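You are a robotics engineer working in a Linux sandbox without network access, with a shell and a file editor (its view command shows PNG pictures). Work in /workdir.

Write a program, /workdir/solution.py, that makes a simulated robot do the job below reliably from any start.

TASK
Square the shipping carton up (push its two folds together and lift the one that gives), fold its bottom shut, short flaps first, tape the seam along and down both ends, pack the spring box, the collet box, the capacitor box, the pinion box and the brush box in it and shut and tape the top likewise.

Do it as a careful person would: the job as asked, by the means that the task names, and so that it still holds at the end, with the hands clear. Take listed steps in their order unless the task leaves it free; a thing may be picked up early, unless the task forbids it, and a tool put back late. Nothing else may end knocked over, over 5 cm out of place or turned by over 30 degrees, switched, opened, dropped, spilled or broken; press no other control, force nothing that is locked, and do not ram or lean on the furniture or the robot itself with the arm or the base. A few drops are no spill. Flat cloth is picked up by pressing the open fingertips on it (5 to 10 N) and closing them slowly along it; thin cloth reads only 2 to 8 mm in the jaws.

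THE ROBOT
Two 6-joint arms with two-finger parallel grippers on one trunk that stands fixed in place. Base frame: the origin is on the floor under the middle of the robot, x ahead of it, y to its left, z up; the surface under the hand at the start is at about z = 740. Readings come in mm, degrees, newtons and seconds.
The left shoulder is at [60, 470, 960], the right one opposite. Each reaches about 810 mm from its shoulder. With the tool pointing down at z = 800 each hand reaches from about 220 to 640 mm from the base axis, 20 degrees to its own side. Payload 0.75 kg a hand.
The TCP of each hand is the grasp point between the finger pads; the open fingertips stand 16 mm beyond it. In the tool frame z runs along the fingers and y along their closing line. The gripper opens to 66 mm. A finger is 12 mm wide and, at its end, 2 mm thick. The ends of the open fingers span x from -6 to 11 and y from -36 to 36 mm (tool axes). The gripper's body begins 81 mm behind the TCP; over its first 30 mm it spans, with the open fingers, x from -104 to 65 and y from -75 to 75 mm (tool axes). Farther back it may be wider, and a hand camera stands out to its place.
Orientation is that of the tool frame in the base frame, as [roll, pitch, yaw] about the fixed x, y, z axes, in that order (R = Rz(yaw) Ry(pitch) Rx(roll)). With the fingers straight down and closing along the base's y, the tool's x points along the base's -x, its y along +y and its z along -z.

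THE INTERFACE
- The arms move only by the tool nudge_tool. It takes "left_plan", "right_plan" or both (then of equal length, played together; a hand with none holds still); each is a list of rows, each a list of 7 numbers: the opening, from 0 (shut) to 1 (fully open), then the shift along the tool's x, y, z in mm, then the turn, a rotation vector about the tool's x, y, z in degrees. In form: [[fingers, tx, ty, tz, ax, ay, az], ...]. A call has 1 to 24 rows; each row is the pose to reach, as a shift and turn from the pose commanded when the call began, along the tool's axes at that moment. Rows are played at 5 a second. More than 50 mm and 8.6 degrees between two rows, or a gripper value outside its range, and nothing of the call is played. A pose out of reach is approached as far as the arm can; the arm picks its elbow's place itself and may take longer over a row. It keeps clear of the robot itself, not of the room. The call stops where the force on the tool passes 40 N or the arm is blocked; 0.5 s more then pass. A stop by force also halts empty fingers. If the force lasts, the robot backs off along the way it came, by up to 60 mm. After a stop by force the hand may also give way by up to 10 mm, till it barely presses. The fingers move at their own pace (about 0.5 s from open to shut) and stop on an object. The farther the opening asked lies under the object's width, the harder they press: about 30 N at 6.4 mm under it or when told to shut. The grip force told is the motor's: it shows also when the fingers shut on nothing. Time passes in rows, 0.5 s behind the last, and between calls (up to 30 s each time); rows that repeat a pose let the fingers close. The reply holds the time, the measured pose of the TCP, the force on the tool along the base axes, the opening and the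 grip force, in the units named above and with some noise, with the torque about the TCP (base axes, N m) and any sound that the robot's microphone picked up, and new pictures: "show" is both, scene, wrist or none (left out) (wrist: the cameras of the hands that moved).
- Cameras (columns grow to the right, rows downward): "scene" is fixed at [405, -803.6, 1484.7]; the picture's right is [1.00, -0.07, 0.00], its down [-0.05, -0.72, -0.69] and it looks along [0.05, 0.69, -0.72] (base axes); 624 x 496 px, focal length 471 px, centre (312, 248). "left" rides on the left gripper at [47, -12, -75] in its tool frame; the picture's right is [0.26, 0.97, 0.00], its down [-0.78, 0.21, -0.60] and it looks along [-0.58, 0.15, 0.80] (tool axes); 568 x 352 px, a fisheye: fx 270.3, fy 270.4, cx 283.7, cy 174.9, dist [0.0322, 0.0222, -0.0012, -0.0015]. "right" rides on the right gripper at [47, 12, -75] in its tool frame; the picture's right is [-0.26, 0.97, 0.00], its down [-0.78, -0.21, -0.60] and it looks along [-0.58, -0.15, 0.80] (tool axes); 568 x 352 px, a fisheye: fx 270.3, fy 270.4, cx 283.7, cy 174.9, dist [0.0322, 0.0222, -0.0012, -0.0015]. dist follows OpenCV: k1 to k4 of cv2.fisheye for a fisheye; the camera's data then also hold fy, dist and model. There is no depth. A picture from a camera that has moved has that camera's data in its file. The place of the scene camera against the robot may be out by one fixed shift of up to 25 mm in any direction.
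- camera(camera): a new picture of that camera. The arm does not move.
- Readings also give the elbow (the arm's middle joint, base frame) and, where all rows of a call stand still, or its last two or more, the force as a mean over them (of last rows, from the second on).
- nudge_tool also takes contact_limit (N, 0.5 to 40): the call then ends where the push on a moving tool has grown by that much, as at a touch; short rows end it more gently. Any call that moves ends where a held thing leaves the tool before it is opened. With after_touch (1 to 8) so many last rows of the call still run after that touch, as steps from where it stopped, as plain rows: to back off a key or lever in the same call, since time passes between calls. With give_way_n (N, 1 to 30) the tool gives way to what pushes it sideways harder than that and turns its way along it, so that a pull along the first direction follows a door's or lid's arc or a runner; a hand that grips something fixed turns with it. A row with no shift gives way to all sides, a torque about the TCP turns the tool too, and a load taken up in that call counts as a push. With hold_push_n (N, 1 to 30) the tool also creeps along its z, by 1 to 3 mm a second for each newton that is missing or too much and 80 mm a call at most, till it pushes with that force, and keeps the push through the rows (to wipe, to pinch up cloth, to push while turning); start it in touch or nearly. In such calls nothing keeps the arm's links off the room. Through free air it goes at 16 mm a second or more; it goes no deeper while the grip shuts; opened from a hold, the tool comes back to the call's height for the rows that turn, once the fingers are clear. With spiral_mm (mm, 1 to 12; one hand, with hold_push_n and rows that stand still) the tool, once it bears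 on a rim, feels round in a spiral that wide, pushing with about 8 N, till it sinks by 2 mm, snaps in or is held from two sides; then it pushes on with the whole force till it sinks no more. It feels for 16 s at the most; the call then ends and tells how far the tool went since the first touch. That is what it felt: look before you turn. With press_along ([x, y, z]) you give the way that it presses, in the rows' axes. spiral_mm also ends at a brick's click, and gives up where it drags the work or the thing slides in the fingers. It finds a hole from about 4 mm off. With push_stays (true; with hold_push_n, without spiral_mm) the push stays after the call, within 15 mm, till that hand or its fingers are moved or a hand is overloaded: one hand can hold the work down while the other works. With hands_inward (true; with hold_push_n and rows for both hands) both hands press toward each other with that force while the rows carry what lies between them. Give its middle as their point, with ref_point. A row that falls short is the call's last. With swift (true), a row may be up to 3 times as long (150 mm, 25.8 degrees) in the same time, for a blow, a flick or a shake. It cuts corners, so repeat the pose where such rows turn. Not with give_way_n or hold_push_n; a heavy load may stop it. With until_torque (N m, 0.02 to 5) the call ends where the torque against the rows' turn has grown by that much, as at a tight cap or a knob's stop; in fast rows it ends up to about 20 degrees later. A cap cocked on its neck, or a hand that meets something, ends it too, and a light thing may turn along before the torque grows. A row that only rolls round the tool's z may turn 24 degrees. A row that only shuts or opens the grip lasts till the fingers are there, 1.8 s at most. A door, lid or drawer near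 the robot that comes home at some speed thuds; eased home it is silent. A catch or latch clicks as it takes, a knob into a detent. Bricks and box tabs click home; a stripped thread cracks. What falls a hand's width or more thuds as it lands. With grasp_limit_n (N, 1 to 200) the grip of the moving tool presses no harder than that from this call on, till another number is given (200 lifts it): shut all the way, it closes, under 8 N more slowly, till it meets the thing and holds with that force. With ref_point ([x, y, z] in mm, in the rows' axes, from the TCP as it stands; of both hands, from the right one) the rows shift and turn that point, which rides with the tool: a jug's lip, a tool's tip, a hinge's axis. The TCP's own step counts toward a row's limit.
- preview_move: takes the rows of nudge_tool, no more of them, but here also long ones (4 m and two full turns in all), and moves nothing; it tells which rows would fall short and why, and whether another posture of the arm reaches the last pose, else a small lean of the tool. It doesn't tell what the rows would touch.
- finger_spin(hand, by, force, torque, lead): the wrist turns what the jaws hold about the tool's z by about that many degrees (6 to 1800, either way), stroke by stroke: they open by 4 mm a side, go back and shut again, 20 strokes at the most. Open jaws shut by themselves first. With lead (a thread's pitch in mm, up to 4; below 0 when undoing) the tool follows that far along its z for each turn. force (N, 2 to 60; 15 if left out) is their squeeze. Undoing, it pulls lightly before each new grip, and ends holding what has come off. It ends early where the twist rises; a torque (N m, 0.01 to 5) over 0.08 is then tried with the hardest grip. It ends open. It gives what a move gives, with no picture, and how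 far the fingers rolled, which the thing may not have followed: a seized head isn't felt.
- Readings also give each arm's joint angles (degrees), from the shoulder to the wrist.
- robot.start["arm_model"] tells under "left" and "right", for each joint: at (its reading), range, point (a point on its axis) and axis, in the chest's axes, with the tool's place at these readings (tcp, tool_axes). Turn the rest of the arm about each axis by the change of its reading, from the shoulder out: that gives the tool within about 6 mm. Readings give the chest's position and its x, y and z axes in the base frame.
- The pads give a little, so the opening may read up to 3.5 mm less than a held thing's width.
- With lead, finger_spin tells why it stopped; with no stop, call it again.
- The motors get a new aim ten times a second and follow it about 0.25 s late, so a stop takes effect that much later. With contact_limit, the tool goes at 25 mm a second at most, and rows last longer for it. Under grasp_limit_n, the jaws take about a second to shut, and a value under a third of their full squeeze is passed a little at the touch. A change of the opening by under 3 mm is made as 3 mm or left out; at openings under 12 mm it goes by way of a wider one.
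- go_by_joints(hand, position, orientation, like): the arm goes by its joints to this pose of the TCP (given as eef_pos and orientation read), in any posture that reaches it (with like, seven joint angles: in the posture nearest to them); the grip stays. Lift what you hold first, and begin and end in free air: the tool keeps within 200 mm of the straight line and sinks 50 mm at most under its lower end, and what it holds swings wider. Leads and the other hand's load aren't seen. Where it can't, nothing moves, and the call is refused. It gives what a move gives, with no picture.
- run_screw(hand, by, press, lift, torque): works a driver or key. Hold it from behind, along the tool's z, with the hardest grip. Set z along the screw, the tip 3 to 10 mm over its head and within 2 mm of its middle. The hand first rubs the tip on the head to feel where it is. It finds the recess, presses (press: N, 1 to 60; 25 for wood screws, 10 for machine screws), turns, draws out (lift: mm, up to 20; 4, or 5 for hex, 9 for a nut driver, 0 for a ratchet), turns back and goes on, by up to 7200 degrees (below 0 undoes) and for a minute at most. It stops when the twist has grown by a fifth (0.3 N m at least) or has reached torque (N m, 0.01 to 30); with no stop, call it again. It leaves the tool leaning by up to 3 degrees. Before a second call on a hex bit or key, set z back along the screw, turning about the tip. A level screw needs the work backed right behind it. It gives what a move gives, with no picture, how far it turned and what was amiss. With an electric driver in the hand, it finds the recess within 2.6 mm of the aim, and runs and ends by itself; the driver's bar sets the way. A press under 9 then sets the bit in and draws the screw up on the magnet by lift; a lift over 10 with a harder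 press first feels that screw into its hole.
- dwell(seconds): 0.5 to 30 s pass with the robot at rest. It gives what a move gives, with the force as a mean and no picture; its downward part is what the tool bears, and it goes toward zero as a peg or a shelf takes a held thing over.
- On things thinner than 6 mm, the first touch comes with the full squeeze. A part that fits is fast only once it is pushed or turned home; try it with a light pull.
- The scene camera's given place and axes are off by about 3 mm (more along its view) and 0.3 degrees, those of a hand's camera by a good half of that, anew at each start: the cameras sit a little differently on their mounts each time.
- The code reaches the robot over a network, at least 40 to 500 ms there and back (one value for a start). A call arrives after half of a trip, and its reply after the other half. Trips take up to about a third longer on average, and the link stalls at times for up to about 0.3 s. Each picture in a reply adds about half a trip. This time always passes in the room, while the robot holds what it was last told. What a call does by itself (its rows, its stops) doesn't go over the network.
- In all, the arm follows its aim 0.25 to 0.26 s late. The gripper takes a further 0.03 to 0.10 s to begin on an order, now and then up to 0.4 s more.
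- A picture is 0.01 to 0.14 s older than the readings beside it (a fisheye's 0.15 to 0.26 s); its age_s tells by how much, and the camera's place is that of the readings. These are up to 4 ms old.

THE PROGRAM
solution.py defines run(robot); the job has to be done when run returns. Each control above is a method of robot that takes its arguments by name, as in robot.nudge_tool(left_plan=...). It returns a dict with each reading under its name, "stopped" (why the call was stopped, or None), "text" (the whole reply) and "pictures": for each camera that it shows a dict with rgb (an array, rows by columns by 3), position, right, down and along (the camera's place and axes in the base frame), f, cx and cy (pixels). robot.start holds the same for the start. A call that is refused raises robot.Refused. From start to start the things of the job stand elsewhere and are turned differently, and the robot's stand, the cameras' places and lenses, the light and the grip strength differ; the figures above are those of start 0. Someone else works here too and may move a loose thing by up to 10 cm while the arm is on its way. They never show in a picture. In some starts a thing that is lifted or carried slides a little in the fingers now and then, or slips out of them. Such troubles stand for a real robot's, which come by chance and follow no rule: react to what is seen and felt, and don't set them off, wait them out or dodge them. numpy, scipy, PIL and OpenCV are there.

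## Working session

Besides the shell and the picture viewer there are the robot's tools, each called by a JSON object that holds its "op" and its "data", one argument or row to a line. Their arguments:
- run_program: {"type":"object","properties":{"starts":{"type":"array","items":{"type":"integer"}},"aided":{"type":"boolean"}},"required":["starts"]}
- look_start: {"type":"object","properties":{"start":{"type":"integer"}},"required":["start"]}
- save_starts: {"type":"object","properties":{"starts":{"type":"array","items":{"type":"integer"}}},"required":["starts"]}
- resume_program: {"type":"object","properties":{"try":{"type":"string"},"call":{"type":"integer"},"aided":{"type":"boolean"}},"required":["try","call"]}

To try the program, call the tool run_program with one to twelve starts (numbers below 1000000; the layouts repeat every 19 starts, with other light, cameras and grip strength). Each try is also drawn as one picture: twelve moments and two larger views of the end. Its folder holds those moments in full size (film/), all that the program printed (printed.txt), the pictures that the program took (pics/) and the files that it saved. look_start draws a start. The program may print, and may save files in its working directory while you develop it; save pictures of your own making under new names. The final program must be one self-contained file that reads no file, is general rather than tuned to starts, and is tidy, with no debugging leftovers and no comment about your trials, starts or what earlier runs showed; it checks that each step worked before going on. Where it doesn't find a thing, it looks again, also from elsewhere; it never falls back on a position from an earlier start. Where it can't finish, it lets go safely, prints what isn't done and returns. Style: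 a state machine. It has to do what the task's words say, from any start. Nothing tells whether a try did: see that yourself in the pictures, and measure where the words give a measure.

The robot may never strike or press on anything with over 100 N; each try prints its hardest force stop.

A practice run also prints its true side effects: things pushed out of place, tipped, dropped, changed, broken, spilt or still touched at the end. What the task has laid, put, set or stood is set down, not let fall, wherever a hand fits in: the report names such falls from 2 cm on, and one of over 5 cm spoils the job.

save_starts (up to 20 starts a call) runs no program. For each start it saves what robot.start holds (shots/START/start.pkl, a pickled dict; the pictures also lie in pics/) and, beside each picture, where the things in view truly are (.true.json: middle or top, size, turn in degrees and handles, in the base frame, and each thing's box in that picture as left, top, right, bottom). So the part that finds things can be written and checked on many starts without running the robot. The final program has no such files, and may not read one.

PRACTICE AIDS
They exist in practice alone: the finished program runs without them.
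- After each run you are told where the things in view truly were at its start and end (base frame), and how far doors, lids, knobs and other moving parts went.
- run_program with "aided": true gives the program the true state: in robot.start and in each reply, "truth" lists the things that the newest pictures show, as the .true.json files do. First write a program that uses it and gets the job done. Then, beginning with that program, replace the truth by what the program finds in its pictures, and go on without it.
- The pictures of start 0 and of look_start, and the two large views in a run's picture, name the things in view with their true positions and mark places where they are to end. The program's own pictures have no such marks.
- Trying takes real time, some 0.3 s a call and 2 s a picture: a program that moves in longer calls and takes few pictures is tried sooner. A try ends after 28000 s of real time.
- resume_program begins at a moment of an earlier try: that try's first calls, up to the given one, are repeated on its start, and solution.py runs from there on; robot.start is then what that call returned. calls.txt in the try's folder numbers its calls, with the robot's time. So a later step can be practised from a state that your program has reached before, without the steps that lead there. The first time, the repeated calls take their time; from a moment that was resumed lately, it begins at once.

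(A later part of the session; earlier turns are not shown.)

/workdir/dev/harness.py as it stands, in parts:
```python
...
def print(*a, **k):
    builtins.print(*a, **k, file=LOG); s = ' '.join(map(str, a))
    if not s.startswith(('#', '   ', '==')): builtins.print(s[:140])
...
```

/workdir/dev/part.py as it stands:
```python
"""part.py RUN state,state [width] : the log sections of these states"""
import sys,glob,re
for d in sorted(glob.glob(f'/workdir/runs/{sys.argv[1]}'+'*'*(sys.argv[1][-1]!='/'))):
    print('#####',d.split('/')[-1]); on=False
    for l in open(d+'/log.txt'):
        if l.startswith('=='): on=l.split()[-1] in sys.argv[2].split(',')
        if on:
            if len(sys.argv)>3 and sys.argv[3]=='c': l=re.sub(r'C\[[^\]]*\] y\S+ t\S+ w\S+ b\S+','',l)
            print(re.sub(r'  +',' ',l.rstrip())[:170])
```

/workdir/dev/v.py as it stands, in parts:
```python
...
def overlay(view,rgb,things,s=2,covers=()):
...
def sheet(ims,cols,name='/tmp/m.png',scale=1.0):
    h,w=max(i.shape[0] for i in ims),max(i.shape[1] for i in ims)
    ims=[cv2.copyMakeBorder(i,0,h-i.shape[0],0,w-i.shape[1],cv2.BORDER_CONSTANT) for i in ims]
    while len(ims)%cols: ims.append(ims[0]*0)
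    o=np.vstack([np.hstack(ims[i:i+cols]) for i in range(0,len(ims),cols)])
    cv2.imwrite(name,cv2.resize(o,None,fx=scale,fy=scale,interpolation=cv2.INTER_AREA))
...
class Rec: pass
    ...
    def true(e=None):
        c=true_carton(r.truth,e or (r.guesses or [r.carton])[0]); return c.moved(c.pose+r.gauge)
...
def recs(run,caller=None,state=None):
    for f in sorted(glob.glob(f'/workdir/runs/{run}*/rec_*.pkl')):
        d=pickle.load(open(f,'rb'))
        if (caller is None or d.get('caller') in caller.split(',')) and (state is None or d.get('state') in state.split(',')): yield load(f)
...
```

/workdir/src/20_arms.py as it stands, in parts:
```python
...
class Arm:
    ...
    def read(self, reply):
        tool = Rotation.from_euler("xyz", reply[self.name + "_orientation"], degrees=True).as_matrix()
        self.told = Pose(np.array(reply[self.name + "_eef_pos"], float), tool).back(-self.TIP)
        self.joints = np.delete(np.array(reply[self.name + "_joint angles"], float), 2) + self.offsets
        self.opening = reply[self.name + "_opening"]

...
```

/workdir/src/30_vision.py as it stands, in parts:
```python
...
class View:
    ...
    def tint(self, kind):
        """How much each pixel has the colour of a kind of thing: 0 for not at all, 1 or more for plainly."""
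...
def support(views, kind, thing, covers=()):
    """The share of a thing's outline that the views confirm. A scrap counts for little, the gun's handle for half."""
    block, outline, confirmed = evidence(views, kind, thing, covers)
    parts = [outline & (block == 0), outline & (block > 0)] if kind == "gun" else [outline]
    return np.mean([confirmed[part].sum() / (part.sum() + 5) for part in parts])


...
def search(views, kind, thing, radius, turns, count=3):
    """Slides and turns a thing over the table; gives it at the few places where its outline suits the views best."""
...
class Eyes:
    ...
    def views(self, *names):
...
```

```bash
cd /workdir; python dev/part.py 101_start1/ take_gun,tape,check_tape c | cut -c1-150 | head -90
```

```text
##### 
== #215 t=640 r=429 take_gun
 refine gun 0.86 d[ 4 -2 0] y-0
#224 gripped l[-2 3 1]o66 r[2 1 0]o22
== #226 t=674 r=446 tape
 held_gun 0.82 hold[-49. -17. -9.] s32 roller error [ 7.6 -5.7 -5.2]
 locate 0.92 d[4 0 0] y0 w-2 b-0/3/-2/-0
#241 held l[-8 -2 4]o66 r[-1 1 3]o22 roller[159 7 88] lean9 hold[-40 -19 -10] s33
#243 near l[-8 -2 4]o66 r[2 0 1]o22 roller[134 0 -40] lean9 hold[-41 -18 -10] s33
#244 ('land', -13) l[-8 -2 4]o66 r[-4 8 0]o22 roller[126 2 -40] lean10 hold[-41 -19 -10] s33 rip
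#245 ('land', -10) l[-9 -2 4]o66 r[-2 5 1]o22 roller[125 2 -40] lean13 hold[-42 -19 -10] s33
#246 ('land', -1) l[-9 -2 4]o66 r[ 2 -1 1]o22 roller[127 2 -41] lean14 hold[-42 -19 -10] s33 rip
#246 ('pressed', array([-24., 0., 0.])) l[-9 -2 4]o66 r[ 2 -1 1]o22 roller[127 2 -41] lean14 hold[-42 -19 -10] s33
#247 rolled l[-9 -2 4]o66 r[ 1 -2 2]o23 roller[128 -1 -9] lean14 hold[-43 -20 -10] s33 rip
#248 overrun l[-9 -2 4]o66 r[-19 32 4]o22 roller[60 7 17] lean6 hold[-42 -18 -9] s33 rip
#253 near l[-8 -2 4]o66 r[0 1 0]o22 roller[96 -3 18] lean13 hold[-46 -20 -10] s34
#254 ('land', -4) l[-8 -2 4]o66 r[-3 -1 -4]o22 roller[93 -9 12] lean12 hold[-46 -19 -9] s34
#255 ('land', -1) l[-8 -2 4]o66 r[-2 0 -1]o22 roller[93 -5 11] lean12 hold[-46 -19 -9] s33 rip
#256 ('pressed', array([ 0., 0., -5.])) l[-8 -2 4]o66 r[-4 2 0]o22 roller[97 -3 11] lean12 hold[-46 -19 -9] s33
#257 rolled l[-8 -2 4]o66 r[-3 0 0]o22 roller[65 -5 11] lean12 hold[-46 -20 -9] s33 rip
#258 rolled l[-8 -2 4]o66 r[-3 0 -1]o22 roller[36 -6 11] lean12 hold[-45 -20 -9] s33 rip
#259 rolled l[-8 -2 4]o66 r[-4 0 -1]o22 roller[ 8 -6 11] lean12 hold[-45 -21 -9] s33 rip
#260 overrun l[-8 -2 4]o66 r[-4 1 -1]o22 roller[ 7 -5 11] lean12 hold[-45 -20 -8] s33
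#262 aside l[0 2 6]o0 r[-3 3 2]o22 roller[ 9 -4 34] lean13 hold[-46 -20 -9] s33
#264 near l[0 1 6]o0 r[ 0 -1 0]o22 roller[30 -4 21] lean13 hold[-45 -20 -10] s33
#265 ('land', -5) l[0 1 6]o0 r[-1 -3 -5]o22 roller[ 30 -10 12] lean13 hold[-45 -20 -9] s33
#266 ('land', 0) l[0 1 6]o0 r[-1 -2 0]o22 roller[29 -6 11] lean12 hold[-46 -20 -9] s33 rip
#266 ('pressed', array([ 0., 0., -6.])) l[0 1 6]o0 r[-1 -2 0]o22 roller[29 -6 11] lean12 hold[-46 -20 -9] s33
#267 rolled l[0 1 6]o0 r[-1 -1 -1]o22 roller[-11 -5 11] lean12 hold[-45 -20 -9] s33 rip
#268 rolled l[0 1 6]o0 r[-3 1 -1]o22 roller[-52 -7 11] lean12 hold[-45 -21 -8] s33 rip
#269 rolled l[0 2 6]o0 r[-2 -1 -1]o22 roller[-88 -7 11] lean12 hold[-45 -22 -8] s33 rip
#270 overrun l[0 1 6]o0 r[-9 5 -7]o22 roller[-117 -9 6] lean12 hold[-44 -22 -8] s33 rip
#275 near l[3 3 6]o0 r[-3 2 -4]o22 roller[-125 -10 -4] lean56 hold[-46 -26 -6] s35
#276 ('land', -6) l[3 3 6]o0 r[ 2 -1 7]o22 roller[-119 -9 4] lean54 hold[-46 -26 -6] s34 rip
#277 ('land', -1) l[3 3 6]o0 r[-3 2 7]o22 roller[-118 -11 6] lean55 hold[-46 -25 -6] s35
#278 ('pressed', array([7., 0., 0.])) l[3 3 6]o0 r[ 27 -17 4]o22 roller[-86 -8 11] lean54 hold[-46 -25 -6] s35
#279 rolled l[3 3 6]o0 r[ 27 -16 15]o22 roller[-67 -8 12] lean63 hold[-46 -26 -7] s35 rip
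#280 overrun l[3 3 6]o0 r[ 26 -17 16]o22 roller[-64 -7 10] lean65 hold[-46 -26 -7] s35
#282 cut l[2 3 6]o0 r[ 0 3 -3]o22 roller[-206 39 70] lean27 hold[-47 -25 -6] s35 rip snap
== #303 t=870 r=595 check_tape
 tape_is_whole False
check_tape: the tape is not whole
 carton 0.92 d[4 0 0] y-0 w-1 b0/-0/0/-0
== #317 t=910 r=619 take_gun
 refine gun 0.87 d[6 0 0] y-0
#325 gripped l[ 0 -2 2]o66 r[2 2 0]o22
== #327 t=940 r=634 tape
 held_gun 0.85 hold[-52. -17. -6.] s29 roller error [ 7. -5.5 -4.6]
 locate 0.97 d[ 3 -1 0] y0 w-1 b0/-0/0/-0
#338 held l[-6 1 4]o66 r[-3 0 9]o22 roller[157 24 90] lean9 hold[-44 -19 -7] s30
#341 near l[-6 1 4]o66 r[ 0 0 -1]o22 roller[132 4 -42] lean9 hold[-44 -18 -6] s30
#342 ('land', -14) l[-6 1 4]o66 r[-5 8 -1]o22 roller[127 4 -43] lean11 hold[-45 -19 -6] s31 rip
#343 ('land', -9) l[-7 1 4]o66 r[-3 4 -1]o22 roller[127 4 -43] lean14 hold[-45 -19 -6] s30
#344 ('land', 0) l[-7 1 4]o66 r[ 2 -2 -1]o22 roller[127 2 -43] lean14 hold[-46 -20 -7] s31
#344 ('pressed', array([-23., 0., 0.])) l[-7 1 4]o66 r[ 2 -2 -1]o22 roller[127 2 -43] lean14 hold[-46 -20 -7] s31
#345 rolled l[-7 1 4]o66 r[ 0 -2 1]o23 roller[125 1 -10] lean14 hold[-46 -19 -7] s31 rip
#346 overrun l[-7 1 4]o66 r[-20 32 0]o22 roller[59 10 14] lean6 hold[-45 -19 -6] s30 rip
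#351 near l[-6 0 4]o66 r[-2 -1 0]o22 roller[97 2 23] lean14 hold[-46 -20 -6] s31
#352 ('land', -7) l[-6 0 4]o66 r[-5 0 -8]o22 roller[93 -4 12] lean13 hold[-46 -20 -6] s30
#353 ('land', -1) l[-6 0 4]o66 r[-4 0 -1]o22 roller[93 1 12] lean14 hold[-45 -20 -6] s30 rip
#354 ('pressed', array([ 0., 0., -8.])) l[-6 0 4]o66 r[-6 0 0]o22 roller[100 0 12] lean14 hold[-45 -20 -6] s30
#355 rolled l[-6 0 4]o66 r[-4 -1 0]o22 roller[66 -2 12] lean14 hold[-46 -20 -6] s31 rip
#356 rolled l[-7 0 4]o66 r[-3 -2 -1]o22 roller[38 -1 12] lean13 hold[-45 -20 -6] s30 rip
#357 rolled l[-7 0 4]o66 r[-3 -1 -1]o22 roller[ 6 1 11] lean13 hold[-45 -20 -6] s30 rip
#358 overrun l[-7 0 4]o66 r[-3 -1 -1]o22 roller[ 8 0 11] lean13 hold[-46 -20 -6] s31
#360 aside l[0 4 6]o0 r[-4 0 0]o22 roller[ 9 0 32] lean13 hold[-45 -21 -5] s30
#363 near l[0 3 6]o0 r[ 2 -1 -1]o22 roller[28 4 21] lean13 hold[-45 -21 -6] s30
#364 ('land', -6) l[0 3 6]o0 r[ 0 -2 -6]o22 roller[27 -2 13] lean13 hold[-45 -20 -6] s30
#365 ('land', -2) l[0 3 6]o0 r[ 0 -1 -2]o22 roller[28 -1 11] lean13 hold[-45 -20 -6] s30 rip
#365 ('pressed', array([ 0., 0., -8.])) l[0 3 6]o0 r[ 0 -1 -2]o22 roller[28 -1 11] lean13 hold[-45 -20 -6] s30
#366 rolled l[0 3 6]o0 r[ 0 1 -1]o22 roller[-11 1 11] lean14 hold[-45 -21 -6] s30 rip
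#367 rolled l[0 3 6]o0 r[ 0 1 -1]o22 roller[-53 2 11] lean13 hold[-44 -21 -5] s30 rip
#368 rolled l[1 3 6]o0 r[ 0 1 -1]o22 roller[-89 1 11] lean13 hold[-44 -22 -5] s30 rip
#369 overrun l[0 3 6]o0 r[-6 5 -8]o22 roller[-120 -3 5] lean12 hold[-44 -21 -5] s30 rip
#373 near l[3 4 6]o0 r[ 0 -1 2]o22 roller[-127 3 2] lean55 hold[-47 -26 -2] s34
#374 ('land', -32) l[3 4 6]o0 r[ 24 -16 7]o22 roller[-93 -1 11] lean57 hold[-48 -26 -3] s34
#375 ('land', -32) l[3 4 6]o0 r[ 22 -16 6]o22 roller[-62 -15 13] lean58 hold[-47 -25 -3] s34 snap
tape: the roller does not meet the carton
== #400 t=1132 r=776 check_tape
 tape_is_whole False
check_tape: the tape is not whole
 carton 0.92 d[3 0 0] y0 w-1 b0/-0/0/-0
== #414 t=1172 r=800 take_gun
 refine gun 0.85 d[ 4 -1 0] y-1
#422 gripped l[-1 -3 1]o66 r[3 1 0]o22
!! STOP 423 stopped in row 9 (right hand): the held thing left the tool; the commanded pose is now the measured one
take_gun: stopped in row 9 (right hand): the held thing left the tool; the commanded pose is now the measured one
== #437 t=1235 r=835 take_gun
 refine gun 0.87 d[ 3 -2 0] y-0
#445 gripped l[-1 -2 3]o66 r[1 2 0]o22
```

```bash
cd /workdir; cat > dev/tapes.py <<'E'
"""one line per taping: true roller at each 'near', felt shift"""
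import sys,re,glob
for f in sorted(g for a in sys.argv[1:] for g in glob.glob(f'/workdir/runs/{a}*/log.txt')):
    T=open(f).read()
    for m in re.finditer(r'== #(\d+) t=\d+ r=\d+ tape\n(.*?)(?=== #|\Z)',T,re.S):
        b=m.group(2); out=[]
        e=re.search(r'held_gun (\S+) .*roller error \[(.*?)\]',b)
        for l in b.splitlines():
            r=re.search(r'roller\[(.*?)\]',l)
            if not r: continue
            v=' '.join(r.group(1).split())
            if ' near ' in l: out.append(f'[{v}]')
            elif "'pressed'" in l: out[-1]+='f'+','.join(re.findall(r'-?\d+',re.search(r'array\(\[(.*?)\]',l).group(1).replace('.',''))[0:3:2])
            elif ' overrun ' in l and len(out)>=4: out[-1]+=f'→[{v}]'
        w=re.search(r'tape_is_whole (\w+)',T[m.end():]); s=re.search(r'^tape: (.*)',b,re.M)
        print(f.split('/')[-2][:3]+':'+f.split('start')[1].split('/')[0],m.group(1),e and e.group(1)+' e['+' '.join(str(round(float(x))) for x in e.group(2).split())+']',*out,s.group(1)[-14:] if s else '', w and w.group(1))
E
python dev/tapes.py 101_
```

```text
101:1 226 0.82 e[8 -6 -5] [134 0 -40]f-24,0 [96 -3 18]f0,-5 [30 -4 21]f0,-6 [-125 -10 -4]f7,0→[-64 -7 10]  False
101:1 327 0.85 e[7 -6 -5] [132 4 -42]f-23,0 [97 2 23]f0,-8 [28 4 21]f0,-8 [-127 3 2] eet the carton False
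101:1 447 0.82 e[7 -5 -4] [132 2 -44]f-21,0 [97 4 22]f0,-7 [26 2 20]f0,-8 [-125 -7 4] eet the carton False
101:1 546 0.86 e[8 -4 -5] [129 1 -44]f-22,0 [97 3 20]f0,-8 [24 1 19]f0,-8 [-127 -8 3] eet the carton False
101:11 235 0.69 e[0 -2 -3] [135 -4 -50]f-25,0 [96 -3 15]f0,0 [31 -6 13]f0,0 [-126 -12 -12]f5,0→[-126 -7 -51]  True
101:11 738 0.78 e[1 0 -2] [133 -3 -52]f-23,0 [92 -1 17]f0,-1 [27 -1 15]f0,-1 [-126 -8 -13]f9,0→[-125 -6 -53]  True
101:16 260 None  do that there True
101:16 301 0.49 e[-2 3 3] [131 16 -40]f-17,0 [91 12 23]f0,-7 [21 8 21]f0,-7 [-131 0 -5]f18,0→[-126 3 -47]  True
101:16 789 0.62 e[1 1 -5] [128 -4 -51]f-18,0 [88 0 16]f0,-0 [18 -3 15]f0,0 [-127 -8 -7]f14,0→[-126 -9 -49]  True
101:19 298 0.63 e[3 -2 2]  not as it was True
101:19 339 0.68 e[3 -2 0]  not as it was True
101:19 379 0.63 e[2 -1 8]  not as it was True
101:19 420 0.67 e[2 -2 -1] [131 3 -47]f-20,0 [92 2 16]f0,-3 [21 -1 17]f0,-3 [-128 14 -11]f21,0→[-126 -13 -55]  True
101:24 283 0.68 e[-2 0 6] [130 7 -49]f-21,0 [94 2 13]f0,2 [26 2 12]f0,2 [-127 -3 -9]f7,0→[-127 -2 -51]  True
101:24 769 0.68 e[-3 0 5] [128 5 -55]f-18,0 [89 4 12]f0,2 [23 2 13]f0,2 [-126 -2 -11]f12,0→[-125 4 -55]  True
101:32 279 0.57 e[0 -3 2] [135 18 -47]f-23,0 [126 16 -51]f-25,0 [97 14 12]f0,2 [96 18 13]f0,2 [97 28 18]f0,2 [93 1 15]f0,1→[8 -1 11] [30 2 12]f0,2→[-108 4 11] [-125 -1 -7] eet the carton False
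101:32 426 0.58 e[0 -2 4] [127 13 -49]f-16,0 [89 10 12]f0,-0 [18 5 13]f0,-0 [-127 -2 -9]f15,0→[-126 0 -51]  True
101:32 906 0.69 e[4 -2 1] [132 3 -48]f-20,0 [92 -1 16]f0,-4 [26 1 17]f0,-3 [-128 -8 -5]f14,0→[-125 -7 -49]  True
101:33 236 0.67 e[4 -3 -14] [131 -14 -47]f-23,0 [124 -14 -46]f-26,0 [126 5 -51]f-24,0 [94 12 11]f0,2→[5 11 11] [23 15 14]f0,2→[-122 12 4] [-125 2 -13]f15,0→[-125 5 -56]  True
101:34 288 0.74 e[6 -5 -1] [133 -3 -43]f-22,0 [98 -8 20]f0,-6 [31 -5 20]f0,-7 [-121 -6 4]f1,0→[-67 -3 11]  False
101:34 389 0.69 e[5 -1 -2] [128 5 -44]f-18,0 [92 5 19]f0,-4 [26 3 16]f0,-4 [-121 3 3]f7,0→[-63 8 11]  False
101:34 490 0.69 e[4 -4 -1] [129 4 -45]f-18,0 [91 1 13]f0,1 [23 -2 12]f0,1 [-127 -3 -8]f6,0→[-125 3 -48]  True
101:34 986 0.72 e[4 -1 1] [128 1 -48]f-17,0 [92 9 20]f0,-4 [24 5 20]f0,-4 [-125 4 -1]f8,0→[-63 11 13]  False
101:34 1091 0.55 e[16 -4 55] [124 58 -36]f-17,0 [124 56 -37]f-18,0 [123 64 -41]f-19,0 [125 34 -40]f-19,0  does not take False
101:34 1178 0.72 e[5 -2 -2] [127 -2 -48]f-14,0 [90 0 20]f0,-5 [23 2 20]f0,-6 [-129 -1 1] eet the carton False
101:34 1278 0.73 e[5 -3 -2] [126 1 -47]f-14,0 [91 0 20]f0,-5 [22 0 21]f0,-5 [-123 -3 1]f8,0→[-66 4 11]  False
101:34 1381 0.72 e[5 -2 0] [126 0 -46]f-15,0 [88 -1 19]f0,-5 [20 1 19]f0,-5 [-125 -2 1]f9,0→[-66 3 11]  False
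101:36 242 0.66 e[2 0 6] [131 8 -48]f-20,0 [92 7 15]f0,-2 [24 0 16]f0,-2 [-126 -8 -12]f13,0→[-126 0 -54]  True
101:36 754 0.69 e[3 2 -1] [131 1 -51]f-21,0 [91 1 14]f0,-2 [23 6 17]f0,-3 [-126 -8 -5]f16,0→[-125 -2 -49]  True
```

```bash
cd /workdir; grep -n "#279 t" -A48 runs/101_start32/log.txt | tail -22 | cut -c1-170
```

```text
123-#332 rolled l[-7 -3  3]o66 r[-3  0  0]o22  roller[63 26 11] lean12 hold[-45 -17 -10] s33
124-#336 near l[-7 -3  3]o66 r[ 0 -1  0]o22  roller[93  1 15] lean12 hold[-45 -17 -10] s33
125-#337 ('land', 0) l[-6 -3  4]o66 r[-2 -2  0]o22  roller[94 -3 10] lean12 hold[-45 -17 -10] s33 rip
126-#338 ('pressed', array([  0., -14.,   1.])) l[-6 -3  4]o66 r[-3  2  0]o22  roller[98  1 11] lean12 hold[-45 -17 -10] s32
127-#339 rolled l[-6 -3  4]o66 r[-2 -1  0]o22  roller[64 -1 11] lean12 hold[-45 -17 -10] s33 rip
128-#340 rolled l[-6 -3  4]o66 r[-2 -2  0]o22  roller[36  1 11] lean12 hold[-45 -17  -9] s33 rip
129-#341 rolled l[-6 -3  4]o66 r[-2 -2  0]o22  roller[ 8 -1 11] lean12 hold[-45 -17 -10] s33 rip
130-#342 overrun l[-6 -3  4]o66 r[-2 -2  0]o22  roller[ 8 -1 11] lean12 hold[-45 -17 -10] s33
131-#344 aside l[ -6  17 -58]o0 r[-3  2  1]o22 C[ 427 -168  864] y-43 t0 w88 b90/90/90/90 roller[ 9  3 32] lean12 hold[-46 -18 -10] s33
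132-#347 near l[ -6  17 -59]o0 r[ 1 -3  0]o22  roller[30  2 12] lean12 hold[-45 -18 -10] s33
133-#348 ('land', 2) l[ -6  17 -60]o0 r[ 0 -4  2]o22 C[ 428 -168  864] y-43 t0 w88 b90/90/90/90 roller[31 -1 10] lean13 hold[-46 -18 -10] s33 rip
134-#348 ('pressed', array([  0., -14.,   2.])) l[ -6  17 -60]o0 r[ 0 -4  2]o22  roller[31 -1 10] lean13 hold[-46 -18 -10] s33
135-#349 rolled l[ -6  17 -60]o0 r[-5 -3  0]o22  roller[-14  -4  11] lean12 hold[-46 -18 -10] s33 rip
136-#350 rolled l[ -6  17 -60]o0 r[ 0 -2  0]o22  roller[-49   4  11] lean12 hold[-46 -17 -10] s33 rip
137-#351 rolled l[ -6  17 -60]o0 r[ 0 -2  0]o22  roller[-88   4  11] lean12 hold[-46 -18  -9] s33 rip
138-#352 overrun l[ -5  17 -60]o0 r[-1 -1  0]o22 C[ 427 -167  865] y-43 t1 w88 b90/90/90/90 roller[-108    4   11] lean12 hold[-46 -18 -10] s33 rip
139-#357 near l[ -5  17 -60]o0 r[0 0 2]o22 C[ 433 -173  864] y-43 t0 w88 b90/90/90/90 roller[-125   -1   -7] lean56 hold[-48 -21 -10] s33
140-#358 ('land', -27) l[ -5  16 -60]o0 r[ 19 -13   2]o22 C[ 454 -194  864] y-44 t0 w88 b90/90/90/90 roller[-125   -4   -2] lean57 hold[-48 -20 -10] s33
141-#359 ('land', -29) l[ -5  16 -60]o0 r[ 20 -12   4]o22 C[ 472 -214  864] y-44 t0 w88 b90/90/90/90 roller[-125   -3    0] lean57 hold[-48 -20 -10] s33
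142-tape: the roller does not meet the carton
143-== #365 t=888 r=608 put_gun
144-#373 down r[ 3 -3  7]o22 C[ 472 -215  864] y-44 t0 w88 b90/90/90/90 roller[ 413  -86 -147] lean85 hold[-52 -14  -9] s68 snap
```

```bash
cd /workdir; grep -n "#279 t" -B14 -A9 runs/101_start32/log.txt | cut -c1-170
```

```text
82-#242 [-0.5 -0.2] l[-15  -6  -7]o0 r[2 0 1]o0 C[ 455 -145  864] y-51 t0 w88 b90/84/89/70
83-#243 [-2. -0.] l[-12  -4  -1]o0 r[ 2 -1  3]o0 C[ 455 -145  864] y-51 t0 w88 b90/90/90/82
84-   carton 0.94 d[2 2 0] y-0 w1 b1/2/1/0  C[ 465 -131  864] y-57 t0 w88 b88/53/88/48 
85-== #250 t=648 r=432 place
86-#254 [(40, -1), (40, -1)] l[-2  0  3]o66 r[1 0 2]o66 C[ 465 -131  864] y-57 t0 w88 b88/53/88/48
87-   locate 0.90 d[1 0 0] y-0 w1 b3/2/4/2  C[ 465 -131  864] y-57 t0 w88 b88/53/88/48 
88-#258 22 l[-1  0  2]o66 r[ 2 -1  1]o66 
89-#259 0 l[-5 -4  5]o66 r[-1  3  2]o66 C[ 464 -130  864] y-56 t0 w88 b88/53/88/48
90-#260 0 l[-4 -4  4]o66 r[-1  5  3]o66 C[ 442 -160  864] y-45 t0 w88 b88/53/88/48
91-#261 25 l[0 0 3]o66 r[0 1 2]o66 C[ 441 -160  864] y-45 t0 w88 b88/53/88/48
92-   carton 0.93 d[1 1 0] y-0 w1 b2/2/1/1  C[ 441 -160  864] y-45 t0 w88 b88/53/88/48 
93-== #269 t=686 r=458 take_gun
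94-   refine gun 0.78 d[0 0 0] y-0 
95-#277 gripped l[-1  2  2]o66 r[1 2 0]o22 C[ 441 -160  864] y-45 t0 w88 b88/53/88/50
96:== #279 t=713 r=473 tape
97-   held_gun 0.57 hold[-42. -17. -11.] s33 roller error [ 0.4 -3.   2.3] 
98-   locate 0.93 d[0 1 0] y-0 w1 b-1/2/-3/-0  C[ 441 -160  864] y-45 t0 w88 b88/53/88/48 
99-#294 held l[-7 -2  3]o66 r[-1  1  5]o22 C[ 429 -170  864] y-43 t0 w88 b90/90/90/90 roller[157  19  88] lean9 hold[-41 -17 -10] s32
100-#296 near l[-7 -3  3]o66 r[0 0 2]o22 C[ 428 -170  864] y-43 t0 w88 b90/90/90/90 roller[135  18 -47] lean9 hold[-42 -17  -9] s32
101-#297 ('land', -13) l[-7 -3  3]o66 r[-5  7  1]o22  roller[126  21 -47] lean10 hold[-41 -17  -9] s32
102-#298 ('land', -9) l[-7 -3  3]o66 r[-3  4  2]o22  roller[126  19 -47] lean12 hold[-42 -17  -9] s32
103-#299 ('land', -2) l[-7 -3  3]o66 r[0 0 1]o23  roller[127  18 -48] lean14 hold[-43 -18  -9] s33
104-#299 ('pressed', array([-23.,   0.,   0.])) l[-7 -3  3]o66 r[0 0 1]o23  roller[127  18 -48] lean14 hold[-43 -18  -9] s33
105-#300 rolled l[-7 -3  3]o66 r[ 1 -2  0]o23  roller[127  17 -19] lean14 hold[-43 -18  -9] s32
```

```bash
cd /workdir; cat dev/exp.py; cat dev/build.py; sed -n 1,98p dev/harness.py | cut -c1-220
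```

```text
import inspect as _i, textwrap
def variant(name, *pairs):
    src = open('solution.py').read(); a = src.index(f'    def {name}(self'); b = src.index('\n    def ', a + 10)
    t = textwrap.dedent(src[a:b])
    for x, y in zip(pairs[::2], pairs[1::2]):
        assert x in t, x
        t = t.replace(x, y)
    exec(t, globals()); setattr(Job, name, globals()[name])
def exp(job):
    Dev.state = 'open_up'; job.tries['open_up'] = 1
    variant('open_up', '    hardest, low = 19', '''    for force in (8, 10, 12, 14, 16, 18, 20, 22, 24, 26):
        rig.move({left: stop(force), right: cage(11, force, 30, openings[right])}, step=6)
        self.note((force, round(span() - shut), *[(a.postures(a.sent + a.base)[0] + a.offsets - a.joints)[0].round(1) for a in rig.arms]))
    return
    hardest, low = 19''')
    try: job.open_up()
    except Setback as e: print(e)
"""build.py [final] | build.py dev [key=value ...]   keys: resume=RUN:STATE[#n] stop=STATE truth=0/1"""
import sys,glob,pickle,os
src=''.join(open(f).read() for f in sorted(glob.glob('/workdir/src/*.py')))
a=sys.argv[1:]
if a and a[0]=='dev':
    cfg=dict(x.split('=',1) for x in a[1:])
    if 'resume' in cfg:
        run,name=cfg['resume'].split(':'); run=glob.glob(f'/workdir/runs/{run}*')[0]
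        fs=sorted(glob.glob(f'{run}/ck_*_{name}.pkl')) or sorted(glob.glob(f'{run}/ck_{name}_*.pkl'))
        cfg['resume']=fs[int(cfg.get('nth',0))]; print('try',run[9:],'call',int(os.path.basename(cfg['resume']).split('_')[1]))
    src+='\n\nCFG = '+repr(cfg)+'\n'+open('/workdir/dev/harness.py').read()
    if cfg.get('at','').startswith('exp'): src+='\n'+open('/workdir/dev/exp.py').read()
open('/workdir/solution.py','w').write(src)
compile(src,'solution.py','exec')
import pickle, sys, time
np.set_printoptions(suppress=True, precision=1, linewidth=200)
import builtins
LOG = open('log.txt', 'w', buffering=1)
def print(*a, **k):
    builtins.print(*a, **k, file=LOG); s = ' '.join(map(str, a))
    if not s.startswith(('#', '   ', '==')): builtins.print(s[:140])
class Counted:
    def __init__(s, robot, n=0): s._r, s.n, s.start, s.Refused, s.last, s.heard = robot, n, robot.start, robot.Refused, robot.start, []
    def __getattr__(s, name):
        if name.startswith('__'): raise AttributeError(name)
        def f(**kw):
            s.n += 1
            rep = getattr(s._r, name)(**kw)
            if 'left_eef_pos' in rep: s.last = rep
            for l in rep['text'].split('\n'):
                if 'heard' in l: s.heard.append(l.replace('heard: ', ''))
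                if 'out of reach' in l or 'would meet' in l: print('!!', s.n, l[:160])
            if rep.get('stopped'): print('!! STOP', s.n, rep['stopped'][:160])
            return rep
        return f
def true_carton(T, expected):
    g = lambda n: T.get('shipping carton' + n)
    def fit(shear):
        c = Carton(Pose(np.zeros(3), np.eye(3)), shear, (0.0,) * 8); A, B = [], []
        for i, n in enumerate([' right', ' back', ' left', ' front']):
            w = g(n + ' wall' if i < 3 else '')
            if w: A.append(c.wall(i).p); B.append(w['centre'])
            for j, e in enumerate([' bottom flap', ' top flap']):
                if g(n + e):
                    f = c.flap(i + 4 * j); A += [f.p, f.at([60, 0, 0])]; B += [g(n + e)['pivot'], np.array(g(n + e)['pivot']) + 60 * np.array(g(n + e)['axis'])]
        A, B = np.array(A), np.array(B); R = Rotation.align_vectors(B - B.mean(0), A - A.mean(0))[0].as_matrix(); p = B.mean(0) - R @ A.mean(0)
        return np.abs(A @ R.T + p - B).mean(), R, p
    if sum('carton' in n and 'inside' not in n for n in T) < 2: raise KeyError
    lw = g(' left wall') or g(' right wall')
    shear = lw['now'] if lw else optimize.minimize_scalar(lambda a: fit(a)[0], bounds=(1, 140)).x
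    err, R, p = fit(shear)
    if err > 2: print('TRUTH FIT', err)
    names = [' right', ' back', ' left', ' front']; ends = [' bottom flap', ' top flap']
    if R[2, 2] < -0.7 or R[2, 2] < 0.5 and expected and R[:, 2] @ expected.pose.R[:, 2] < -0.5:
        R = R @ turn(X, 180); shear = 180 - shear; names = [' right', ' front', ' left', ' back']; ends = ends[::-1]
    old = expected.bends if expected else (0.0,) * 8
    return Carton(Pose(p, R), shear, tuple(g(n + e)['now'] if g(n + e) else old[4 * j + i] for j, e in enumerate(ends) for i, n in enumerate(names)))
def show(c):
    tilt = np.degrees(np.arccos(np.clip(abs(c.pose.R[2]).max(), 0, 1)))
    return f"C{c.pose.p.round().astype(int)} y{c.yaw:.0f} t{tilt:.0f} w{c.shear:.0f} b" + '/'.join(f'{b:.0f}' for b in c.bends[:4])
class Dev:
    T, gauge, depth, job, state, n0, t0 = {}, np.zeros(3), 0, None, '', 0, time.time()
def truth_of(rep): return {t['name']: t for t in rep.get('truth', [])}
def true_gun(T, guess):
    t = T['red tape gun']; c, h = np.array(t['centre']), np.array(t['handles'][0])
    return Pose(c + Dev.gauge, axes(h - c, guess.R[:, 1]) @ axes(np.array([-94., -17, 0]), Y).T)
def gauged(T, expected):
    c = true_carton(T, expected); return c.moved(c.pose + Dev.gauge)
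def versus(kind, thing, share):
    T = Dev.T
    if thing is None: return f'{kind} none'
    try:
        if kind == 'carton':
            c = gauged(T, thing)
            return f"{share:.2f} d{(thing.pose.p - c.pose.p).round().astype(int)} y{wrap(thing.yaw - c.yaw, 180):.0f} w{thing.shear - c.shear:.0f} b" + '/'.join(f'{a - b:.0f}' for a, b in zip(thing.bends[:4], c.bends)) +
        t = T['red tape gun' if kind == 'gun' else kind + ' box']
        return f"{kind[:3]} {share:.2f} d{(thing.pose.p - t['centre'] - Dev.gauge).round().astype(int)} y{wrap(azimuth(thing.pose.R[:, 0]) - t['yaw'], 360 if kind == 'gun' else 90):.0f}"
    except Exception as e: return f'{kind[:3]} {share:.2f} at {thing.pose.p.round()} ?'
def logged(name, text):
    inner = getattr(Eyes, name)
    def f(s, *a, **k):
        Dev.depth += 1; t = time.process_time()
        try: r = inner(s, *a, **k)
        finally: Dev.depth -= 1
        if not Dev.depth: print(f'   {name}', text(s, a, r), f'{time.process_time() - t:.0f}s' * (time.process_time() - t > 3))
        return r
    setattr(Eyes, name, f)
def log_held(s, a, r):
    hand = s.rig.right.pose; out = f'{r[1]:.2f} hold{r[0].p.round()} s{azimuth([r[0].R[0, 2], -r[0].R[2, 2]]):.0f}'
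    if 'red tape gun' in Dev.T:
        g = hand @ r[0].inverse(); out += f' roller error {g.R.T @ (g.at(Gun.ROLLER) - true_gun(Dev.T, g).at(Gun.ROLLER))}'
    return out
def log_calibrate(s, a, r):
    if 'shipping carton' in Dev.flat: Dev.gauge = r.pose.p - true_carton(Dev.flat, r).pose.p
    return f'gauge {Dev.gauge} ' + ' '.join(f'{x.offsets} {x.base}' for x in s.rig.arms)
logged('carton', lambda s, a, r: versus('carton', *r))
for _n in ('locate', 'find', 'refine'): logged(_n, lambda s, a, r: versus(a[1], *r))
logged('free_places', lambda s, a, r: f'{len(r)} {r.min(0)[:2]} {r.max(0)[:2]}')
logged('held_gun', log_held); logged('calibrate', log_calibrate); logged('tape_is_whole', lambda s, a, r: r)
def plain(v):
    if isinstance(v, (Pose, Carton, Box, Gun)): return (type(v).__name__, *[plain(u) for u in v])
    if isinstance(v, dict): return {k: plain(u) for k, u in v.items()}
    return [plain(u) for u in v] if isinstance(v, list) else v
def views(s, *names):
    out, pics, T = [], {}, {}
    for name in names:
        rep = s.rig.call('camera', camera=name); pics[name] = picture = dict(rep['pictures'][name]); T.update(truth_of(rep))
        view = View(name, picture, s.arms[name].correction if name in s.arms else s.scene_correction, s.rig.arms)
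        view.table = s.table[name]; out.append(view)
    Dev.T = T = {**truth_of(s.rig.robot.last), **T}; job = Dev.job
    if Dev.state == 'survey': Dev.flat = {**getattr(Dev, 'flat', {}), **T}
    if CFG.get('rec', '1') == '1':
```

```bash
cd /workdir; grep -n "^   carton\|^   locate [0-9]\|^== \|^[a-z]" runs/101_start19/log.txt | cut -d: -f2- | cut -c1-130 | sed -n 1,100p
```

```text
== #0 t=0 r=0 survey
   locate 0.97 d[4 6 0] y-0 w-0 b0/0/0/0  C[ 464 -317  747] y-56 t1 w2 b-0/0/0/0 
   locate 0.97 d[4 5 0] y-0 w-0 b0/0/0/0  C[ 464 -317  747] y-56 t1 w2 b-0/0/0/0 
== #36 t=103 r=59 seek
== #44 t=120 r=70 clear
== #63 t=170 r=99 clear
== #86 t=226 r=133 clear
== #109 t=277 r=161 slide
   locate 0.97 d[0 0 0] y-0 w0 b0/0/0/0  C[ 456 -318  747] y-56 t0 w2 b-0/0/0/0 
   carton 0.98 d[-1 -1  0] y-0 w0 b0/0/0/0  C[ 465 -245  747] y-57 t0 w2 b-0/0/0/0 
== #122 t=304 r=178 slide
   locate 0.96 d[ 0 -1  0] y-0 w0 b0/0/0/0  C[ 465 -245  747] y-57 t0 w2 b-0/0/0/0 
   carton 0.98 d[-1 -1  0] y-0 w0 b0/0/0/-0  C[ 466 -206  747] y-58 t0 w2 b-0/0/0/0 
== #135 t=335 r=195 slide
   locate 0.97 d[ 0 -1  0] y-0 w0 b0/0/0/-0  C[ 466 -206  747] y-58 t0 w2 b-0/0/0/0 
   carton 0.98 d[-1 -1  0] y-0 w0 b0/-0/0/-0  C[ 463 -190  747] y-78 t0 w2 b-0/0/0/0 
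== #149 t=365 r=216 open_up
   locate 0.96 d[ 1 -2  0] y-0 w0 b0/-0/0/-0  C[ 463 -190  747] y-78 t0 w2 b-0/0/0/0 
   carton 0.66 d[0 0 0] y0 w-0 b-1/0/1/-1  C[ 460 -153  817] y-80 t0 w76 b-0/0/0/0 6s
== #171 t=425 r=264 place
   locate 0.74 d[0 0 0] y-0 w-1 b-1/1/22/-3  C[ 460 -153  817] y-80 t0 w76 b-0/0/0/0 
   carton 0.69 d[3 0 0] y-0 w1 b1/5/6/-2  C[ 442 -157  864] y-44 t0 w73 b-0/1/-1/0 5s
== #190 t=475 r=305 square_up
   locate 0.64 d[3 1 0] y-0 w0 b1/4/-0/-2  C[ 442 -157  864] y-44 t0 w73 b-0/1/-1/0 
   carton 0.65 d[3 0 0] y-0 w1 b2/4/7/-1  C[ 433 -141  864] y-52 t0 w86 b-1/1/-2/1 7s
== #215 t=554 r=367 crease_short
   locate 0.71 d[2 0 0] y-0 w-1 b0/4/6/-1  C[ 433 -141  864] y-52 t0 w86 b-1/1/-2/1 
   carton 0.68 d[ 3 -1  0] y-0 w1 b2/4/2/-1  C[ 433 -140  864] y-52 t0 w86 b-1/1/30/-0 6s
== #233 t=612 r=413 crease_short
   locate 0.66 d[1 1 0] y-0 w0 b-2/-0/1/-1  C[ 433 -140  864] y-52 t0 w86 b-1/1/30/-0 
   carton 0.70 d[3 0 0] y-0 w1 b2/5/2/-1  C[ 436 -145  864] y-52 t0 w86 b31/-0/30/-0 7s
== #249 t=667 r=457 fold_short
   locate 0.70 d[1 0 0] y-0 w0 b-1/2/0/0  C[ 436 -145  864] y-52 t0 w86 b31/-0/30/-0 
   carton 0.70 d[2 0 0] y-0 w1 b-1/2/-0/-1  C[ 438 -145  864] y-53 t0 w88 b89/-1/88/-1 6s
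== #267 t=730 r=504 fold_long
   locate 0.67 d[ 1 -1  0] y-0 w1 b-2/2/-0/-0  C[ 438 -145  864] y-53 t0 w88 b89/-1/88/-1 
   carton 0.66 d[2 0 0] y-0 w1 b2/1/2/-3  C[ 460 -131  864] y-55 t0 w87 b90/53/90/47 4s
== #289 t=791 r=548 take_gun
== #298 t=821 r=565 tape
   locate 0.53 d[ 1 -3  0] y-0 w0 b-0/2/-2/-1  C[ 460 -131  864] y-55 t0 w87 b90/53/90/47 
tape: the carton is not as it was
== #313 t=863 r=596 put_gun
   carton 0.62 d[2 1 0] y-0 w1 b1/1/2/-3  C[ 460 -131  864] y-55 t0 w87 b90/53/90/47 3s
== #329 t=903 r=626 take_gun
== #339 t=934 r=640 tape
   locate 0.46 d[ 1 -2  0] y-0 w1 b0/2/-1/-1  C[ 460 -131  864] y-55 t0 w87 b90/53/90/47 
tape: the carton is not as it was
== #354 t=976 r=670 put_gun
   carton 0.62 d[2 1 0] y-0 w1 b2/1/1/-3  C[ 460 -131  864] y-55 t0 w87 b90/53/90/47 5s
== #370 t=1016 r=702 take_gun
== #379 t=1048 r=720 tape
   locate 0.52 d[ 1 -2  0] y-0 w1 b-0/2/-2/-1  C[ 460 -131  864] y-55 t0 w87 b90/53/90/47 
tape: the carton is not as it was
== #394 t=1091 r=753 put_gun
   carton 0.62 d[2 1 0] y-0 w1 b2/1/2/-3  C[ 460 -131  864] y-55 t0 w87 b90/53/90/47 5s
== #410 t=1131 r=786 take_gun
== #420 t=1164 r=804 tape
   locate 0.49 d[ 1 -2  0] y-0 w0 b-0/2/-2/-1  C[ 460 -131  864] y-55 t0 w87 b90/53/90/47 
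== #477 t=1292 r=916 put_gun
   carton 0.69 d[ 2 -1  0] y0 w-0 b0/-0/0/-0  C[ 460 -133  864] y-55 t0 w88 b90/90/90/90 3s
== #497 t=1345 r=956 check_tape
== #502 t=1357 r=964 swing
   locate 0.65 d[2 0 0] y0 w0 b0/-0/0/-0  C[ 460 -133  864] y-55 t0 w88 b90/90/90/90 
   carton 0.63 d[1 1 0] y-0 w0 b0/-0/0/-0  C[ 442 -142  864] y-69 t0 w88 b90/90/90/90 
== #517 t=1387 r=986 turn_over
   locate 0.66 d[ 3 -8  0] y0 w-0 b0/-0/0/-0  C[ 442 -142  864] y-69 t0 w88 b90/90/90/90 
   carton 0.75 d[2 0 0] y-0 w0 b0/1/0/-2  C[ 456 -131  819] y-68 t0 w92 b-0/1/0/0 
== #541 t=1450 r=1030 place
   locate 0.78 d[1 1 0] y-0 w-0 b0/1/-3/-4  C[ 456 -131  819] y-68 t0 w92 b-0/1/0/0 
   carton 0.69 d[2 0 0] y-0 w1 b2/4/-0/-3  C[ 444 -162  790] y-45 t0 w92 b-0/0/0/0 6s
== #558 t=1494 r=1065 splay
   locate 0.65 d[1 1 0] y0 w1 b1/2/3/-1  C[ 444 -162  790] y-45 t0 w92 b-0/0/0/0 
   carton 0.58 d[ 1 -2  0] y-0 w-1 b3/20/-1/-2  C[ 443 -160  790] y-46 t0 w93 b-0/-52/-1/-57 8s
inspect: the carton is not in sight
   carton 0.59 d[ 1 -3  0] y-0 w-0 b2/-0/-1/-2  C[ 443 -160  790] y-46 t0 w93 b-0/-52/-1/-57 8s
inspect: the carton is not in sight
   carton 0.65 d[ 2 -2  0] y-0 w-0 b2/13/-1/-2  C[ 443 -160  790] y-46 t0 w93 b-0/-52/-1/-57 8s
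== #608 t=1642 r=1170 pack
== #626 t=1695 r=1197 pack
   locate 0.50 d[0 2 0] y-3 w-0 b-2/8/0/-5  C[ 443 -160  790] y-46 t0 w93 b-0/-52/-1/-57 
pack: the carton is not as it was
== #646 t=1740 r=1225 put_back
put_back: stopped in row 12 (right hand): the held thing left the tool; the commanded pose is now the measured one
   carton 0.59 d[ 1 -3  0] y-0 w-0 b3/20/-1/-1  C[ 443 -160  790] y-46 t0 w93 b-0/-52/-1/-57 7s
inspect: the carton is not in sight
   carton 0.58 d[ 1 -2  0] y0 w-0 b2/1/-1/-1  C[ 443 -160  790] y-46 t0 w93 b-0/-52/-1/-57 8s
inspect: the carton is not in sight
   carton 0.65 d[ 2 -2  0] y0 w-0 b3/12/-2/-1  C[ 443 -160  790] y-46 t0 w93 b-0/-52/-1/-57 8s
== #681 t=1853 r=1305 seek
== #690 t=1888 r=1322 pack
== #707 t=1927 r=1344 pack
   locate 0.50 d[0 3 0] y-3 w-0 b-3/4/-4/-5  C[ 443 -160  790] y-46 t0 w93 b-0/-52/-1/-57 
pack: the carton is not as it was
== #728 t=1973 r=1372 put_back
   carton car 0.57 at [ 445. -162.  790.] ? 7s
inspect: the carton is not in sight
   carton car 0.57 at [ 445. -162.  790.] ? 8s
inspect: the carton is not in sight
   carton car 0.67 at [ 445. -162.  790.] ? 7s
== #769 t=2098 r=1461 pack
```

```bash
cd /workdir; cat > /tmp/b.py <<'E'
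exec(open('/workdir/dev/v.py').read())
R=[r for r in recs('101_start19','inspect')]
ims=[]
for r in (R[6],[r for r in R if r.n>558][0]):
    c=r.true(); print(r.name,[round(support([v],'carton',c),2) for v in r.views],[v.table for v in r.views])
    ims+=[overlay(v,v.rgb,[('carton',c)],1) for v in r.views]
v=r.views[0]
ims+=[cv2.cvtColor((v.tint('carton')*255).astype(np.uint8),cv2.COLOR_GRAY2BGR) for v in r.views]
sheet(ims,3)
E
python /tmp/b.py
```

```text
101_start19:233 [np.float64(0.71), np.float64(0.43), np.float64(0.89)] [array([0.2, 0.2], dtype=float32), array([0.2, 0.2], dtype=float32), array([0.2, 0.2], dtype=float32)]
101_start19:588 [np.float64(0.62), np.float64(0.4), np.float64(0.65)] [array([0.2, 0.2], dtype=float32), array([0.2, 0.2], dtype=float32), array([0.2, 0.2], dtype=float32)]
```

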